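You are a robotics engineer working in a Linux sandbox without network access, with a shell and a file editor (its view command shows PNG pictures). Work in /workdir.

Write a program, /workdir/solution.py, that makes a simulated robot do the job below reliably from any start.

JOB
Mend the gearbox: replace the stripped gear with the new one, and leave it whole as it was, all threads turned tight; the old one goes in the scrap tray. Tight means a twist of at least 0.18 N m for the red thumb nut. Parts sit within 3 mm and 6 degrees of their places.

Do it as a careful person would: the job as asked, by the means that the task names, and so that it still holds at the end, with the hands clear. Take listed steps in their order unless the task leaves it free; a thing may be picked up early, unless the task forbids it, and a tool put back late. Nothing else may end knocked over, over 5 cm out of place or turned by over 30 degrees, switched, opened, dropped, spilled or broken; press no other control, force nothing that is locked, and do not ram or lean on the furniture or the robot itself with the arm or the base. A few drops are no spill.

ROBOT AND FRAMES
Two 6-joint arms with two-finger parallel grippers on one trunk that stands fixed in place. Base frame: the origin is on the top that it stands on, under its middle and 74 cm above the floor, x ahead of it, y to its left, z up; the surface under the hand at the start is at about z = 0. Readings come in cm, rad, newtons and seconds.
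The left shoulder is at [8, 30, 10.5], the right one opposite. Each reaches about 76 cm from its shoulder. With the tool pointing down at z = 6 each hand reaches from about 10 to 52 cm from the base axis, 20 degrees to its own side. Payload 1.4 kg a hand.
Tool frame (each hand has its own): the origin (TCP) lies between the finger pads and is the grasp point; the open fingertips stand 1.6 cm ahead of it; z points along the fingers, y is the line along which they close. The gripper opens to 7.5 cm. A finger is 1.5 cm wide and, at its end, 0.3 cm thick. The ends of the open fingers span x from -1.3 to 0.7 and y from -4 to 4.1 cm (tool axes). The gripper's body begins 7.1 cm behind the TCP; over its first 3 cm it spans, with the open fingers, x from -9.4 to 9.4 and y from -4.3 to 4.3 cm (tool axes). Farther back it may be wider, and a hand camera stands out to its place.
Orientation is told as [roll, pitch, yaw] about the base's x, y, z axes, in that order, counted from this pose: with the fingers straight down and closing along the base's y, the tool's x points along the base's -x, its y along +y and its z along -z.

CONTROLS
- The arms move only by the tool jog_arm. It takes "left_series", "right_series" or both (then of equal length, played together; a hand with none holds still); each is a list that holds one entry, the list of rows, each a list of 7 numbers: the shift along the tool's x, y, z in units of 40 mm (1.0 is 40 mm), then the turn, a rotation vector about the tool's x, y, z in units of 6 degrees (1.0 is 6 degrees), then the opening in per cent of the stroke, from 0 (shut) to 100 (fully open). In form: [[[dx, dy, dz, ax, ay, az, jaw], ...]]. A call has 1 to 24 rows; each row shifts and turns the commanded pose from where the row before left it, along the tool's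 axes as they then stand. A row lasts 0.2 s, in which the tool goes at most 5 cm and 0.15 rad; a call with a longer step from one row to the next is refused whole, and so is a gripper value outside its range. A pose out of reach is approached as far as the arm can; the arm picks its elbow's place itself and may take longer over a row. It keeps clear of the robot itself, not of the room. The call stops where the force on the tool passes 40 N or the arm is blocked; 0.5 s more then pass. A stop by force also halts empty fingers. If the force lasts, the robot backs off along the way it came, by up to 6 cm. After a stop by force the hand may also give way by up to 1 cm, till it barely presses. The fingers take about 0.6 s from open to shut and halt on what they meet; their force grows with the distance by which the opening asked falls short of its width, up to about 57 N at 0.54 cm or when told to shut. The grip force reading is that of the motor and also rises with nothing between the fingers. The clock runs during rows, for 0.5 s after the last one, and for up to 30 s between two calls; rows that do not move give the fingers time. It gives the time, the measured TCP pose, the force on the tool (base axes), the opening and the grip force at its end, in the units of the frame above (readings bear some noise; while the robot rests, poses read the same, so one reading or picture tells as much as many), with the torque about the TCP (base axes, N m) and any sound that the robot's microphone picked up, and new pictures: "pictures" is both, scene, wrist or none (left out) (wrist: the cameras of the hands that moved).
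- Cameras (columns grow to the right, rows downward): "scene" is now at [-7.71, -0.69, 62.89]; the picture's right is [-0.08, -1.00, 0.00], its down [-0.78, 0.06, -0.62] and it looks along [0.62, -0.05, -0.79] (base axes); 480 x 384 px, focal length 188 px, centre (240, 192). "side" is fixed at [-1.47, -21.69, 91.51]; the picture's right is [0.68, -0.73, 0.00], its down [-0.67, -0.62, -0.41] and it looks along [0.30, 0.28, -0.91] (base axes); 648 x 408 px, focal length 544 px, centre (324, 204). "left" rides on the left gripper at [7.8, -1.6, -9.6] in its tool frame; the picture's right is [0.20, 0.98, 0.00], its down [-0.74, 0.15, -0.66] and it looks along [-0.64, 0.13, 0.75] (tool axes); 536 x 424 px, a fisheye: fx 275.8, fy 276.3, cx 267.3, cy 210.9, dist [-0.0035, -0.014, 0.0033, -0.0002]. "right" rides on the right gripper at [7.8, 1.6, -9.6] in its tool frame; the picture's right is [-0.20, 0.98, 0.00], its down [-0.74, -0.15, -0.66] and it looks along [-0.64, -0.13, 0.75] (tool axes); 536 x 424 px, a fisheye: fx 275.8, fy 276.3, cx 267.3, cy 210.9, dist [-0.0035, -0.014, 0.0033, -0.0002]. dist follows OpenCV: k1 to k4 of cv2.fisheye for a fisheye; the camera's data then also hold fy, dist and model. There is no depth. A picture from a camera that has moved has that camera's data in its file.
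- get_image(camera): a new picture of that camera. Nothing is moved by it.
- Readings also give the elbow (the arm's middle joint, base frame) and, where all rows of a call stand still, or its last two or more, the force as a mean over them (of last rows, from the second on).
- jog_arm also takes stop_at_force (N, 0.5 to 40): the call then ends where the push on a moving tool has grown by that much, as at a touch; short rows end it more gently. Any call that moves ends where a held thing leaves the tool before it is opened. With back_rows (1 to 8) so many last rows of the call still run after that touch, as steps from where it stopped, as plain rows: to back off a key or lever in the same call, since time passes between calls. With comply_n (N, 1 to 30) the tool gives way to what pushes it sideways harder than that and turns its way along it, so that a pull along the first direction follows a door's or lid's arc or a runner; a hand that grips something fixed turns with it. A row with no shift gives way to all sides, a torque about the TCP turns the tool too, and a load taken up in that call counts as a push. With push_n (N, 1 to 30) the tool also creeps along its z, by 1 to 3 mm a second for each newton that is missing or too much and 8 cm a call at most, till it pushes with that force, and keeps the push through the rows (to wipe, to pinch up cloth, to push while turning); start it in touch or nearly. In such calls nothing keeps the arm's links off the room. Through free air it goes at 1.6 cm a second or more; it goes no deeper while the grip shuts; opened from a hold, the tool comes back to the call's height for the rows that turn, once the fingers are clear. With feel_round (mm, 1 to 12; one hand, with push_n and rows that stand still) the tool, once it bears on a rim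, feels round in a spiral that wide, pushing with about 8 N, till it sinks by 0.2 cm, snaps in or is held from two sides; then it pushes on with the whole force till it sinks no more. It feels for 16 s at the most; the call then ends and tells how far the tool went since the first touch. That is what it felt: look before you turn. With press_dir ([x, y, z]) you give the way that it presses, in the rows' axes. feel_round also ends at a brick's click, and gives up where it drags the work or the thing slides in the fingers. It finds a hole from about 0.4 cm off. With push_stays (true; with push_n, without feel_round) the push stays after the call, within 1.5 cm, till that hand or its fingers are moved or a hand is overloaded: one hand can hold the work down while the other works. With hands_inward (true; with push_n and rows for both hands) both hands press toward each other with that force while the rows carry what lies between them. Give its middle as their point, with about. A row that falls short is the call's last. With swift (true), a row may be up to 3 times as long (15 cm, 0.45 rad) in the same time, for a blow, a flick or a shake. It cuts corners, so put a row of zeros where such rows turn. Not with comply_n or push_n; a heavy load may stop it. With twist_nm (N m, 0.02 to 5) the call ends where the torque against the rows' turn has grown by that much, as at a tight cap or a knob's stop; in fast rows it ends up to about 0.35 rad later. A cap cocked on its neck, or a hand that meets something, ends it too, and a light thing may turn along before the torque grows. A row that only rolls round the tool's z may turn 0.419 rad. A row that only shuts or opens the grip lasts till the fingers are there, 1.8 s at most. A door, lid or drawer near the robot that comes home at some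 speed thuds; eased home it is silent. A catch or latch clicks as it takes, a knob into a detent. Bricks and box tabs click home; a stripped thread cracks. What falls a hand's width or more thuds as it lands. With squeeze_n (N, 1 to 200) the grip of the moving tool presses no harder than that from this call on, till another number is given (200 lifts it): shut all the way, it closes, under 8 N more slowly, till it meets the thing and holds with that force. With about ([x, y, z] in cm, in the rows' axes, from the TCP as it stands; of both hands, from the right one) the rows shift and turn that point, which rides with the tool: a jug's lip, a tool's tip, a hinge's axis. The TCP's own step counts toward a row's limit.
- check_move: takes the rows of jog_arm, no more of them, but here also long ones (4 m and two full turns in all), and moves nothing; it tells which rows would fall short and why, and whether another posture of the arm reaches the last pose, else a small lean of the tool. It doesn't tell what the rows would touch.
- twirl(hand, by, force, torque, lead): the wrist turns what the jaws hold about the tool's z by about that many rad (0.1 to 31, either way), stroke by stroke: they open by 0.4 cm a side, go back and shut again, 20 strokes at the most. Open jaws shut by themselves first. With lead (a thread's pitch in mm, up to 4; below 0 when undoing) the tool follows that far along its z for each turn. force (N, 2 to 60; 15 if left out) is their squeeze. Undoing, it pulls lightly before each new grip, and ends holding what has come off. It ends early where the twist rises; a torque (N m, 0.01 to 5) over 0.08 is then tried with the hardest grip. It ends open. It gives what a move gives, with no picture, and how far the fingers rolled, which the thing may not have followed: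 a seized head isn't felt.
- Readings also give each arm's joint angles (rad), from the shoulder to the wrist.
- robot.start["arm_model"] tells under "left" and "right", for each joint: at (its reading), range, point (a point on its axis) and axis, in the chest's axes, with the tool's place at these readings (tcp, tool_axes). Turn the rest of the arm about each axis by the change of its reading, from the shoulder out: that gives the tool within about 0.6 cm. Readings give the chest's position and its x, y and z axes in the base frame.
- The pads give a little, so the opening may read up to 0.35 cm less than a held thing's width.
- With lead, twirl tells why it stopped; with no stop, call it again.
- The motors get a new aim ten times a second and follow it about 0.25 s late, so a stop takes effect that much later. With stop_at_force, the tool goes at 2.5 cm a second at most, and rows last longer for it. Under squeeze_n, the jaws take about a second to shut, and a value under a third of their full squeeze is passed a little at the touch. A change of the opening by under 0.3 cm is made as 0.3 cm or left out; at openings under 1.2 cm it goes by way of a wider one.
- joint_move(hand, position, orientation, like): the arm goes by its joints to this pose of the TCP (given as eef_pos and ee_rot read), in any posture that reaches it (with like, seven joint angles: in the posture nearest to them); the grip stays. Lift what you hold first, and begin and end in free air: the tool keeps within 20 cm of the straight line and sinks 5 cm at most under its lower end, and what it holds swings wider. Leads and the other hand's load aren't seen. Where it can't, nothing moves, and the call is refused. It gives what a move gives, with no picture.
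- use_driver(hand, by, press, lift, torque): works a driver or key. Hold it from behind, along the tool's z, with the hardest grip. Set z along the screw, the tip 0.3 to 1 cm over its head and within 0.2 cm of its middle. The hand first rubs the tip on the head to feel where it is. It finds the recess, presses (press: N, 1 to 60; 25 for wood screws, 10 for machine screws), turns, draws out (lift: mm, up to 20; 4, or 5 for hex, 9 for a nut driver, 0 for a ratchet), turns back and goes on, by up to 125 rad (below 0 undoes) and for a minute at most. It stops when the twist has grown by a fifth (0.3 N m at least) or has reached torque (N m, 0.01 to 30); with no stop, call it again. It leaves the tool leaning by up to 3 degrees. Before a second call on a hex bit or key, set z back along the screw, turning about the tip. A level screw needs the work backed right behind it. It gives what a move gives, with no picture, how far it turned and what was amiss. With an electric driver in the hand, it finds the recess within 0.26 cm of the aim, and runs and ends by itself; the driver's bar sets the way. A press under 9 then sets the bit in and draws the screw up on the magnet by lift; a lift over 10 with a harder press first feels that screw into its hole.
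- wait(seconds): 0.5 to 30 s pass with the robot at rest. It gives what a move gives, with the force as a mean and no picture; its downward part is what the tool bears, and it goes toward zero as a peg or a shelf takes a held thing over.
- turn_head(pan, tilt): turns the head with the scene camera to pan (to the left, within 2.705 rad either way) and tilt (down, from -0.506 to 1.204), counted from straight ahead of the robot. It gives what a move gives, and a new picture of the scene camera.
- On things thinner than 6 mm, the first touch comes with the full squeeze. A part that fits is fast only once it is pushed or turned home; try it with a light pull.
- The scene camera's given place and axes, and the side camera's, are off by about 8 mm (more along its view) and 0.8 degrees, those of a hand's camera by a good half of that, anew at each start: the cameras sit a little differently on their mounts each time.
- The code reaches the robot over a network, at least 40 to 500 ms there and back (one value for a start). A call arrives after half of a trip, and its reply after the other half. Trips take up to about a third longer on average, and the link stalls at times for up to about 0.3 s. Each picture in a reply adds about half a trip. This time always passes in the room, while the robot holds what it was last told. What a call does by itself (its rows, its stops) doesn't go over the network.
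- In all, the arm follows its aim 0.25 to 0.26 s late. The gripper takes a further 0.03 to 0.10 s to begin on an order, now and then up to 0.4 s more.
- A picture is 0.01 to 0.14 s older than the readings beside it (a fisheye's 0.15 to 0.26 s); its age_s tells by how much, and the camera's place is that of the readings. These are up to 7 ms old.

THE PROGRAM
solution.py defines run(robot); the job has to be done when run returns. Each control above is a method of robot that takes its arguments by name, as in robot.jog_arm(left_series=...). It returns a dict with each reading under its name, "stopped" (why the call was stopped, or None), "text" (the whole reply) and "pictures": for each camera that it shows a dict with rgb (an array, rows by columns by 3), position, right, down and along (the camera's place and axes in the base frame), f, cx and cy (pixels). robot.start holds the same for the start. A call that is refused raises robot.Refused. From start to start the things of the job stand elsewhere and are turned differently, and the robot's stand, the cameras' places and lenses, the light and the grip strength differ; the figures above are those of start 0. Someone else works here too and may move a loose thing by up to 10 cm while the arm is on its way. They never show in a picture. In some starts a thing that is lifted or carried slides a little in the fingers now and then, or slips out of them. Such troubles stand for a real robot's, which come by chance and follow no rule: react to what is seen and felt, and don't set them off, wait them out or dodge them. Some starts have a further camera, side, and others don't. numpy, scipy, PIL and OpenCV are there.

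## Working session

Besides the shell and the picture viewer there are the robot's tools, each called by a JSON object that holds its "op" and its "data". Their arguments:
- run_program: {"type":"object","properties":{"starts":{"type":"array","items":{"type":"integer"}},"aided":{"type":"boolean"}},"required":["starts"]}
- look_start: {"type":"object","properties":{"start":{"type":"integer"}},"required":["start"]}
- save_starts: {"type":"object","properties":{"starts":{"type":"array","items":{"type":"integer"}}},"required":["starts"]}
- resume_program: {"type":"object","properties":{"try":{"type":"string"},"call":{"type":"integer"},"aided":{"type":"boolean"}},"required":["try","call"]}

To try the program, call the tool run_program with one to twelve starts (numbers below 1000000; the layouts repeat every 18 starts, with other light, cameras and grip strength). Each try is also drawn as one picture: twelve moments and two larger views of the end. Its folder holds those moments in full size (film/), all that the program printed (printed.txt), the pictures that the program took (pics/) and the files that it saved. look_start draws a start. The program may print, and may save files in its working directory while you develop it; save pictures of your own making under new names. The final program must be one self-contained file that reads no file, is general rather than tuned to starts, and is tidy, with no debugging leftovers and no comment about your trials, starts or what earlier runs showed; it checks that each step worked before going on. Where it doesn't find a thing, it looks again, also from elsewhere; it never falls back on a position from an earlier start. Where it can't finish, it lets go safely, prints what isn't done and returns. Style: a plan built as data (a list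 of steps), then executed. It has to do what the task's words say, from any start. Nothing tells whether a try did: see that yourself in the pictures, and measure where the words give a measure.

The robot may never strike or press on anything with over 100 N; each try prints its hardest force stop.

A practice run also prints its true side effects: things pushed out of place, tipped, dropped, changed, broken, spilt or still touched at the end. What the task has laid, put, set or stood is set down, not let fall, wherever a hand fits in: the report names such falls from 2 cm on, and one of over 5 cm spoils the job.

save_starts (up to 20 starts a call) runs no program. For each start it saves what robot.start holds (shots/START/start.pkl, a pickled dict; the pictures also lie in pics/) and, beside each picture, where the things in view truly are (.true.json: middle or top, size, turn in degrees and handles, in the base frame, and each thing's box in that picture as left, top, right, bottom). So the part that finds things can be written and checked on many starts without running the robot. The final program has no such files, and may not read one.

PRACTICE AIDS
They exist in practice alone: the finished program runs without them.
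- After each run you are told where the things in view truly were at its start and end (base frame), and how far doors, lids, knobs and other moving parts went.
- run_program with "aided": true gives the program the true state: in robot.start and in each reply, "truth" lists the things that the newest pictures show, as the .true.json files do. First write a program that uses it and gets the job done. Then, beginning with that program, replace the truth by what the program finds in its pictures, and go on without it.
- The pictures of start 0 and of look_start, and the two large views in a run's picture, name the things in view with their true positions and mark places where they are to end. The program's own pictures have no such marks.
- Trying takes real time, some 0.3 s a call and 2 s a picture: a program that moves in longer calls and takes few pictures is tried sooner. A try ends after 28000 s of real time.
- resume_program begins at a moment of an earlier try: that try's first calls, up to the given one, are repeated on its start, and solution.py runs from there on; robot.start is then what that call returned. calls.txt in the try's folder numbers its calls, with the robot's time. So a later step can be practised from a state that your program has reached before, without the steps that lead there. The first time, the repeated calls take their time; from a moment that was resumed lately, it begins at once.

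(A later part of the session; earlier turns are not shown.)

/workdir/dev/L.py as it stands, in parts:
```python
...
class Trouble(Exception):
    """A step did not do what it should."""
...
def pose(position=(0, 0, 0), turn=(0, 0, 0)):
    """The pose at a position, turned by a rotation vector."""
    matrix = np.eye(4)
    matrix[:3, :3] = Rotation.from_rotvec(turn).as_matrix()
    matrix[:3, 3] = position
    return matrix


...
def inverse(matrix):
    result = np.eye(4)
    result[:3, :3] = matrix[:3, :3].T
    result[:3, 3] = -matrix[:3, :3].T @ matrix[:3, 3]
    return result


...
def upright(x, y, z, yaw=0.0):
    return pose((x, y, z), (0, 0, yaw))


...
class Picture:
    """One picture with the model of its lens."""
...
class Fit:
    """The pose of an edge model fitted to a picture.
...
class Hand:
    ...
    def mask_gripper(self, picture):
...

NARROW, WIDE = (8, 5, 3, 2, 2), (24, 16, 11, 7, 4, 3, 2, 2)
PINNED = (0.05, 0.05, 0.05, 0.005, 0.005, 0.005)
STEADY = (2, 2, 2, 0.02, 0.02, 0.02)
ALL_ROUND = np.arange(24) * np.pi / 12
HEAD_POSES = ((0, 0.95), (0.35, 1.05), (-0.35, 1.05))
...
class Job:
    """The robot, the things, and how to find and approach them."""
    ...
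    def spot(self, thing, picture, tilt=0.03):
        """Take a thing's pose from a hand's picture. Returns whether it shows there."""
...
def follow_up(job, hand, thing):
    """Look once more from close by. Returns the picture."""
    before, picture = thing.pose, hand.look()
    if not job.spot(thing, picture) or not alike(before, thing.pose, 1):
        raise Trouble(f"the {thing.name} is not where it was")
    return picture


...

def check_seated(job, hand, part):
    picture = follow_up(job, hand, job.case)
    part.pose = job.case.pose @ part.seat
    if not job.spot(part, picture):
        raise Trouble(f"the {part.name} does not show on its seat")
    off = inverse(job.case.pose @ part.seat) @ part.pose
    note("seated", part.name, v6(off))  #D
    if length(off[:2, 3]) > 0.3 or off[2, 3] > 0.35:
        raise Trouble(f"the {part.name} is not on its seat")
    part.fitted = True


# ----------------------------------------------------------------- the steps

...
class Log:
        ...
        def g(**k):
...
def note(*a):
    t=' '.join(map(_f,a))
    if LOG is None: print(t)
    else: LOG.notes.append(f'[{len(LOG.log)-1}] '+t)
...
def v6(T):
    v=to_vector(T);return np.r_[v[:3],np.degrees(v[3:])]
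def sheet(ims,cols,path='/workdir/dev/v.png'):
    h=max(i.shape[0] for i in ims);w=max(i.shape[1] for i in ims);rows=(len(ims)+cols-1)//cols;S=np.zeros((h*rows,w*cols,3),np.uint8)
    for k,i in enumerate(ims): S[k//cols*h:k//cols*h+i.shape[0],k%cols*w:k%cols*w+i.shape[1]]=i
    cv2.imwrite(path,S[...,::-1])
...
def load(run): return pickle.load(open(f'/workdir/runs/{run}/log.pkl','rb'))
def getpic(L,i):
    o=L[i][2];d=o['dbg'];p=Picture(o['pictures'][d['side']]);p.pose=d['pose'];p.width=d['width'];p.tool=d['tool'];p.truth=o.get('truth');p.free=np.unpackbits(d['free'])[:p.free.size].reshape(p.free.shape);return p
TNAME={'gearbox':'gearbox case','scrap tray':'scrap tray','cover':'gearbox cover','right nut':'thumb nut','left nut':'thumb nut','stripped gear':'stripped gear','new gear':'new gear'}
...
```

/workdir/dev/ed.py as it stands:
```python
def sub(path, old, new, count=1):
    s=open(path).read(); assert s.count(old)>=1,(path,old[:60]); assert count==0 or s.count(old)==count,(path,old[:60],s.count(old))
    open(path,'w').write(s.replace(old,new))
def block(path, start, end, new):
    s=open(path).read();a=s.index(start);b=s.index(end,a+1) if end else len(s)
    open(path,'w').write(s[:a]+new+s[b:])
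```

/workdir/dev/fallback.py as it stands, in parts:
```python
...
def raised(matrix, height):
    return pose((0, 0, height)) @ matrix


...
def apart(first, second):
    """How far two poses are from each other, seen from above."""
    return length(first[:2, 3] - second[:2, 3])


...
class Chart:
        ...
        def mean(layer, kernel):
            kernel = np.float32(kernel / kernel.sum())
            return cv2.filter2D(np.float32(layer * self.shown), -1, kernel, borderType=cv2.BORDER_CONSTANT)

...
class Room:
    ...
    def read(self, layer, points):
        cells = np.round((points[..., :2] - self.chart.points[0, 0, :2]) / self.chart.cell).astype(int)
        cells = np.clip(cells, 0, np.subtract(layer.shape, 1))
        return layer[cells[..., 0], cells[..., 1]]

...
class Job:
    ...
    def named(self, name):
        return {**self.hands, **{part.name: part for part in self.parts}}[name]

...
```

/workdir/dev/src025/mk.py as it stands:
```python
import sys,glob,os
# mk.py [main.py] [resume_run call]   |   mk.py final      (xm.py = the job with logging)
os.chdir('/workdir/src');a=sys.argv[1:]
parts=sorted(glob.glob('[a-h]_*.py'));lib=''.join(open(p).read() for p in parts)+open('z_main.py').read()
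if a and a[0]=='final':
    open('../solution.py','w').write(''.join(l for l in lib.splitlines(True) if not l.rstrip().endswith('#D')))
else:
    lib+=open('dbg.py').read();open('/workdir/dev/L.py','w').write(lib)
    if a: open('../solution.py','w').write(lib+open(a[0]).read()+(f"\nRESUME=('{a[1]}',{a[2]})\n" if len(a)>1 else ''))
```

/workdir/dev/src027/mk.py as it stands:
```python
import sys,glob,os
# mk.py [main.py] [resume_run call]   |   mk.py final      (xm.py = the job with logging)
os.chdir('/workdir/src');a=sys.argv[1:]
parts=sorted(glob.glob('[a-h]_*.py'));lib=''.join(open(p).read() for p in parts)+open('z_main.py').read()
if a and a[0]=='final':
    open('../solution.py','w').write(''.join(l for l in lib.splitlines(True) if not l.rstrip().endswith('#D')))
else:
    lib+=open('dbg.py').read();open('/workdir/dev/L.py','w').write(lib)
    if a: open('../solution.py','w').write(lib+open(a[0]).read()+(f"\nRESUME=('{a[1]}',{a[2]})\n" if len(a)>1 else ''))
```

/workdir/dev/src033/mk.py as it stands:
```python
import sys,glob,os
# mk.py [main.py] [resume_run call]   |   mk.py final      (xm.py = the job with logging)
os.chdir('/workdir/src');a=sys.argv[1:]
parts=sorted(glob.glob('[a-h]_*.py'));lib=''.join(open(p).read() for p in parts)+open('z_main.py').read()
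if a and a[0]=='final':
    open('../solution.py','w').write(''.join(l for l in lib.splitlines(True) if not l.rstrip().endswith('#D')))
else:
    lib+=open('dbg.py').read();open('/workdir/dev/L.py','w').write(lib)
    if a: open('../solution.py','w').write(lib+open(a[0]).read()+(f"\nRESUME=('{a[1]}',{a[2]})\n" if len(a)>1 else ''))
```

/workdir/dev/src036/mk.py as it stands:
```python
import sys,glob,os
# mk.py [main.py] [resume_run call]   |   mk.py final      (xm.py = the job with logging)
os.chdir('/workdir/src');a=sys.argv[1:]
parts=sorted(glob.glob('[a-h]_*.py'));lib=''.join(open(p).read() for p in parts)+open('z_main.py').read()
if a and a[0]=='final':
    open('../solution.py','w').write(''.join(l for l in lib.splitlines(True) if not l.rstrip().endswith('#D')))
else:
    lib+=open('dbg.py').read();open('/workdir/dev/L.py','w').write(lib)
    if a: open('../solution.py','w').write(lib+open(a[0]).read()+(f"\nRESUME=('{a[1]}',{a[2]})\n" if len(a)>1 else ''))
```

View /workdir/dev/v.png

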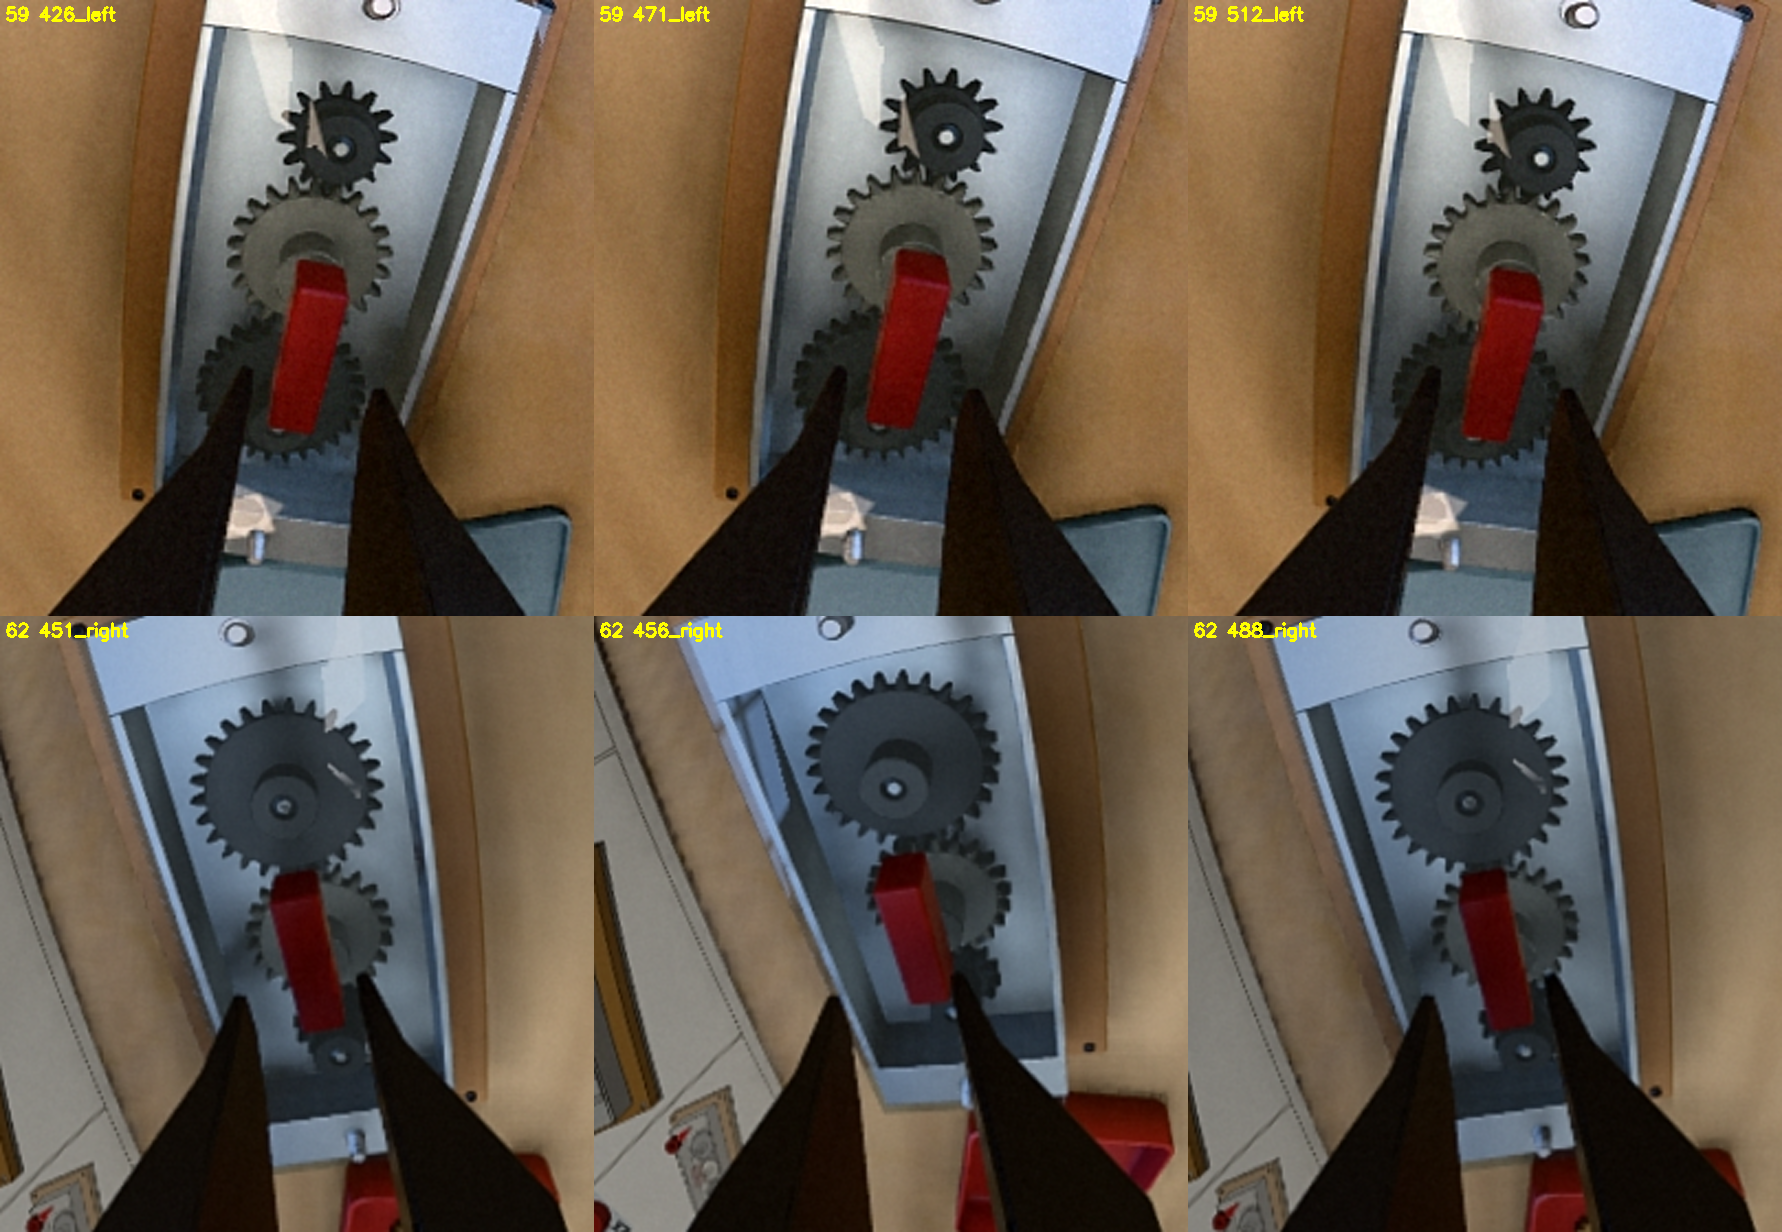

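```bash
cd /workdir/dev && cat > t37.py <<'E'
# replay the seat check of the cover on pictures of unaided runs
from L import *
import L as M,json
np.set_printoptions(precision=2,suppress=True,linewidth=200)
class R: start=pickle.load(open('/workdir/shots/0/start.pkl','rb'))
def pic(run,name,width=2.65):
    d=json.load(open(f'../runs/{run}/pics/{name}.json'));d['rgb']=cv2.imread(f'../runs/{run}/pics/{name}.png')[...,::-1].copy();p=Picture(d);p.width=width
    Job(R).hands[name.split('_')[1]].mask_gripper(p);return p
def setup(p,case):
    job=Job(R);job.case.pose=case
    for q in job.parts: q.fitted=False
    M.note=lambda *a:None
    assert job.spot(job.case,p,.15);job.spot(job.case,p);return job
if __name__=='__main__':
  for run,case,names in (('038_start59',(30.6,.4,-115),('426_left','471_left','512_left')),('038_start62',(33.5,-3.9,-83),('451_right','488_right'))):
    for n in names:
        p=pic(run,n);job=setup(p,upright(*case[:2],0,np.radians(case[2])));c=job.cover;seat=job.case.pose@c.seat;c.pose=seat
        F=[];f0=job.fit
        def fit(*a):
            f=f0(*a)
            if f: F.append(f)
            return f
        job.fit=fit;ok=job.spot(c,p);print(run,n,ok,v6(inverse(seat)@c.pose),len(F))
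        for f in F[:2]+sorted(F[2:],key=lambda f:-f.score)[:2]: print('    ',f.count,round(f.share,2),v6(inverse(seat)@f.pose))
        for mod in (handle_model,cover_model):
            f=Fit(p,seat,mod,[1,1,.02,.005,.005,.05],NARROW);print('   pinned',mod.__name__,f.count,round(f.share,2),v6(inverse(seat)@f.pose))
E
python3 t37.py
```

```text
038_start59 426_left True [ 0.4   0.24 -0.62 -0.78  0.63 -0.16] 2
     151 0.61 [ 0.3   0.2  -0.44  1.17 -0.97 -0.64]
     151 0.61 [ 0.3   0.2  -0.44  1.17 -0.97 -0.64]
   pinned handle_model 81 0.86 [-0.04  0.09 -0.    0.22  0.02 -0.02]
   pinned cover_model 137 0.58 [-0.05  0.06  0.01 -0.22 -0.1  -0.23]
038_start59 471_left False [0. 0. 0. 0. 0. 0.] 0
   pinned handle_model 71 0.74 [-0.03 -0.01  0.   -0.02  0.01  0.03]
   pinned cover_model 171 0.82 [-0.03 -0.02 -0.01 -0.42 -0.09  0.02]
038_start59 512_left True [-0.05 -0.07 -0.05 -0.91  0.55 -0.12] 2
     183 0.83 [-0.05 -0.07 -0.05 -0.46 -0.45 -0.12]
     183 0.83 [-0.05 -0.07 -0.05 -0.47 -0.45 -0.11]
   pinned handle_model 74 0.76 [-0.09 -0.07  0.   -0.09  0.   -0.21]
   pinned cover_model 184 0.83 [-0.06 -0.07 -0.02 -0.32 -0.34 -0.08]
038_start62 451_right True [-0.13  0.23 -0.67 -0.17 -0.17  0.17] 2
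     144 0.61 [-0.12  0.18 -0.48  1.07  1.25  0.68]
     144 0.61 [-0.12  0.18 -0.48  1.07  1.25  0.68]
   pinned handle_model 80 0.84 [ 0.11  0.08  0.    0.06  0.   -0.1 ]
   pinned cover_model 136 0.53 [ 0.11  0.06  0.01 -0.31  0.09  0.13]
038_start62 488_right True [ 0.   -0.02  0.   -0.19 -0.23  0.01] 2
     177 0.78 [ 0.   -0.02  0.   -0.99  0.33  0.01]
     177 0.77 [ 0.01 -0.02  0.   -0.96  0.32  0.  ]
   pinned handle_model 86 0.97 [-0.    0.02 -0.    0.19  0.   -0.01]
   pinned cover_model 179 0.79 [ 0.01 -0.02 -0.   -0.52  0.23 -0.06]
```

```bash
cd /workdir/dev && cat > t38.py <<'E'
# pinned seat check on logged seatings, and with the seat lowered (as if the part sat too high)
from t37 import *
import glob
out={'cover':[],'new gear':[]}
for d in sorted(glob.glob('../runs/0[123]*_start*/notes.txt')):
    run=d.split('/')[2]
    hits=[(int(m[1]),m[2]) for m in re.finditer(r'\[(\d+)\] seated (cover|new gear)',open(d).read())]
    if not hits or run<'016': continue
    try: Lg=load(run)
    except Exception: continue
    for i,name in hits:
        if i>=len(Lg) or 'dbg' not in Lg[i][2]: continue
        p=getpic(Lg,i);T={t['name']:t for t in p.truth or [] if 'centre' in t}
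        if 'gearbox case' not in T or TNAME[name] not in T: continue
        c=T['gearbox case'];t=T[TNAME[name]]
        try: job=setup(p,upright(*c['centre'][:2],0,np.radians(c['yaw'])))
        except AssertionError: continue
        part=job.named(name);seat=job.case.pose@part.seat;row=[t['centre'][2],t['tilt']]
        for dz in (0,.4,.6,.8,1.2):
            s=raised(seat,-dz);f=Fit(p,s,part.kind.rough,[1,1,.02,.005,.005,.05],NARROW);row+=[apart(f.pose,s),f.share]
        out[name].append(row)
for n,v in out.items():
    v=np.array(v);print(n,len(v),'true z',np.unique(v[:,0]),'tilt',np.unique(v[:,1]))
    for k,dz in enumerate((0,.4,.6,.8,1.2)):
        a,s=v[:,2+2*k],v[:,3+2*k];print('  too high by',dz,'off',np.percentile(a,[0,10,50,90,100]),'share',np.percentile(s,[0,10,50,100]),'pass',((a<.27)&(s>=.5)).mean().round(2))
E
python3 t38.py
```

```text
cover 53 true z [6.4] tilt [0.]
  too high by 0 off [0.   0.03 0.08 0.13 0.18] share [0.56 0.66 0.8  1.  ] pass 1.0
  too high by 0.4 off [0.08 0.1  0.17 0.28 0.34] share [0.53 0.61 0.71 0.84] pass 0.87
  too high by 0.6 off [0.15 0.18 0.25 0.32 0.41] share [0.46 0.55 0.66 0.82] pass 0.68
  too high by 0.8 off [0.23 0.27 0.33 0.42 0.49] share [0.44 0.53 0.63 0.82] pass 0.09
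  too high by 1.2 off [0.38 0.43 0.51 0.57 0.66] share [0.36 0.46 0.58 0.79] pass 0.0
new gear 28 true z [3.9] tilt [0.]
  too high by 0 off [0.   0.01 0.03 0.05 0.06] share [0.73 0.76 0.8  0.96] pass 1.0
  too high by 0.4 off [0.17 0.17 0.21 0.24 0.28] share [0.57 0.74 0.79 0.95] pass 0.93
  too high by 0.6 off [0.26 0.28 0.33 0.36 0.44] share [0.38 0.5  0.61 0.82] pass 0.04
  too high by 0.8 off [0.3  0.35 0.43 0.48 0.54] share [0.35 0.37 0.44 0.54] pass 0.0
  too high by 1.2 off [0.21 0.27 0.47 0.54 0.57] share [0.12 0.17 0.25 0.43] pass 0.0
```

```bash
cd /workdir/dev && python3 - <<'E'
from ed import *
block('../src/g_steps.py','def check_seated(','# ----------------------------------------------------------------- the steps','''def check_seated(job, hand, part):
    """See that a part is in line with its seat, and no higher."""
    picture = follow_up(job, hand, job.case)
    seat = job.case.pose @ part.seat
    flush, free = Fit(picture, seat, part.kind.rough, FLUSH, NARROW), job.fit(part, picture, seat, NARROW, 0.03)
    note("seated", part.name, apart(flush.pose, seat), flush.share, free and free.pose[2, 3] - seat[2, 3])  #D
    if flush.share < 0.45 or apart(flush.pose, seat) > 0.28 or free and free.pose[2, 3] > seat[2, 3] + 0.35:
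        raise Trouble(f"the {part.name} is not on its seat")
    part.fitted = True


''')
sub('../src/f_job.py','''STEADY = (2, 2, 2, 0.02, 0.02, 0.02)
''','''FLUSH = (1, 1, 0.02, 0.005, 0.005, 0.05)
STEADY = (2, 2, 2, 0.02, 0.02, 0.02)
''')
sub('../src/f_job.py','''NARROW, WIDE = (8, 5, 3, 2, 2), (24, 16, 11, 7, 4, 3, 2, 2)
''','''# How many pixels off the edges are sought in each round of a fit, and how far a thing may be from a guess.
NARROW, WIDE = (8, 5, 3, 2, 2), (24, 16, 11, 7, 4, 3, 2, 2)
''')
s=open('t38.py').read()
s=s.replace("row+=[apart(f.pose,s),f.share]","part.pose=s;g=job.fit(part,p,s,NARROW,.03);row+=[apart(f.pose,s),f.share,g.pose[2,3]-s[2,3] if g else -9]")
s=s[:s.index("        a,s=v[")]+"        a,s,z=v[:,2+3*k:5+3*k].T;print('  too high by',dz,'free z',np.percentile(z[z>-9],[0,10,50,100]) if (z>-9).any() else '','pass',((a<.28)&(s>=.45)&(z<.35)).mean().round(2))\n"
open('t39.py','w').write(s)
E
cd /workdir && python3 src/mk.py && cd dev && python3 t39.py && python3 - <<'E'
from L import *
ims=[]
for p in ('414_right','424_right','430_right','433_right','437_right','442_right'):
    im=cv2.imread(f'../runs/038_start64/pics/{p}.png')[:340,:,::-1].copy();cv2.putText(im,p,(5,20),0,.6,(255,255,0),2);ims.append(im)
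sheet(ims,3)
E
```

```text
cover 53 true z [6.4] tilt [0.]
  too high by 0 free z [-0.56 -0.04  0.02  0.19] pass 1.0
  too high by 0.4 free z [-0.26  0.17  0.38  0.54] pass 0.38
  too high by 0.6 free z [-0.13  0.34  0.57  0.74] pass 0.15
  too high by 0.8 free z [0.07 0.48 0.78 0.92] pass 0.06
  too high by 1.2 free z [0.41 0.41 0.44 0.49] pass 0.0
new gear 28 true z [3.9] tilt [0.]
  too high by 0 free z [-0.3  -0.24 -0.14 -0.01] pass 1.0
  too high by 0.4 free z [0.1  0.16 0.26 0.38] pass 0.93
  too high by 0.6 free z [0.29 0.35 0.46 0.58] pass 0.0
  too high by 0.8 free z [0.5  0.55 0.65 0.78] pass 0.0
  too high by 1.2 free z [0.94 0.99 1.05 1.18] pass 0.0
```

View /workdir/dev/v.png

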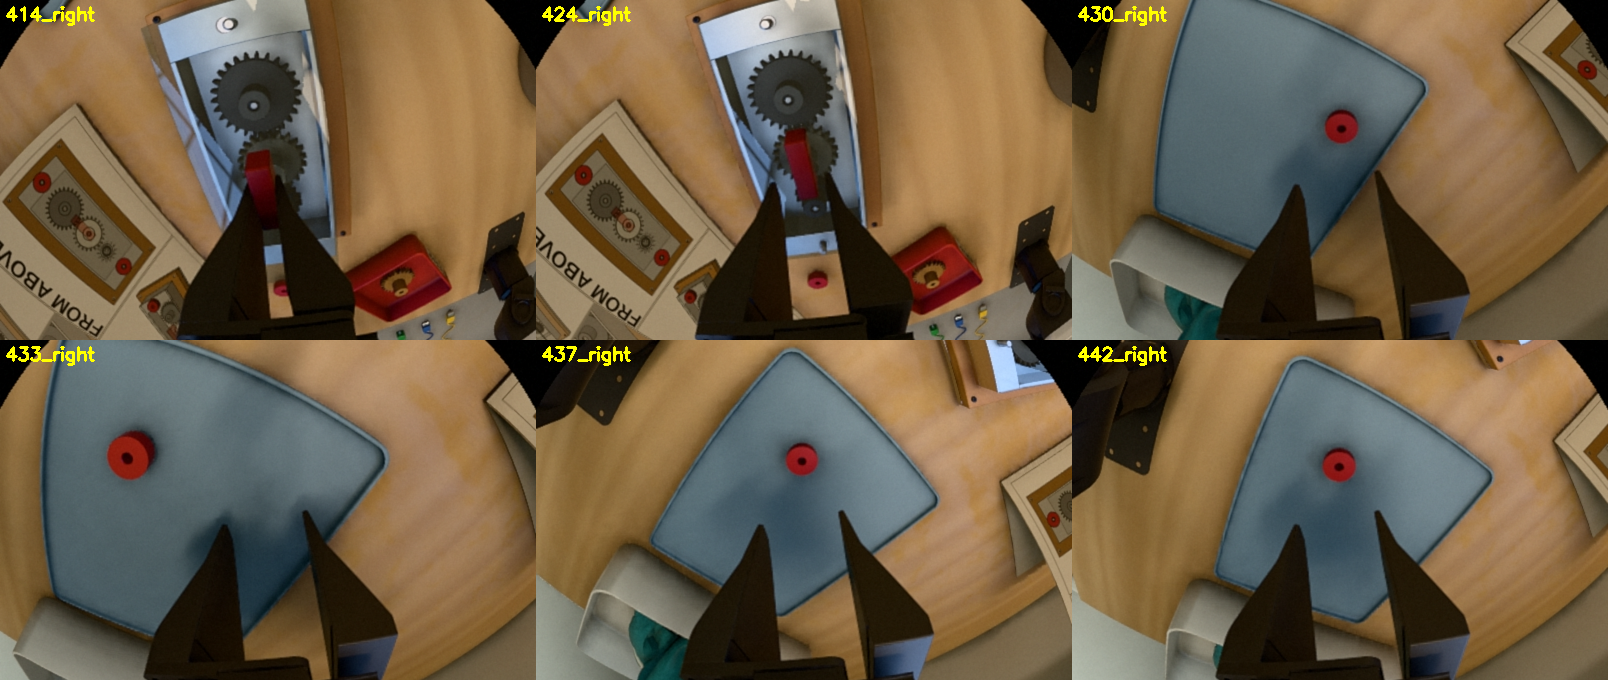

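```bash
cd /workdir && cp -r src dev/src039 && python3 src/mk.py final && python3 dev/t25.py && cp solution.py dev/final039.py && md5sum solution.py && diff dev/final038.py solution.py
```

```text
unused local redness {'colours'}
unused local greyness {'colours'}
unused local blueness {'colours'}
unused def run
attrs never read set()
9b0168a1deba384e51cf7e1c7c9c1479  solution.py
1061a1062
> # How many pixels off the edges are sought in each round of a fit, and how far a thing may be from a guess.
1063a1065
> FLUSH = (1, 1, 0.02, 0.005, 0.005, 0.05)
1770a1773
>     """See that a part is in line with its seat, and no higher."""
1772,1776c1775,1777
<     part.pose = job.case.pose @ part.seat
<     if not job.spot(part, picture):
<         raise Trouble(f"the {part.name} does not show on its seat")
<     off = inverse(job.case.pose @ part.seat) @ part.pose
<     if length(off[:2, 3]) > 0.3 or off[2, 3] > 0.35:
---
>     seat = job.case.pose @ part.seat
>     flush, free = Fit(picture, seat, part.kind.rough, FLUSH, NARROW), job.fit(part, picture, seat, NARROW, 0.03)
>     if flush.share < 0.45 or apart(flush.pose, seat) > 0.28 or free and free.pose[2, 3] > seat[2, 3] + 0.35:
```

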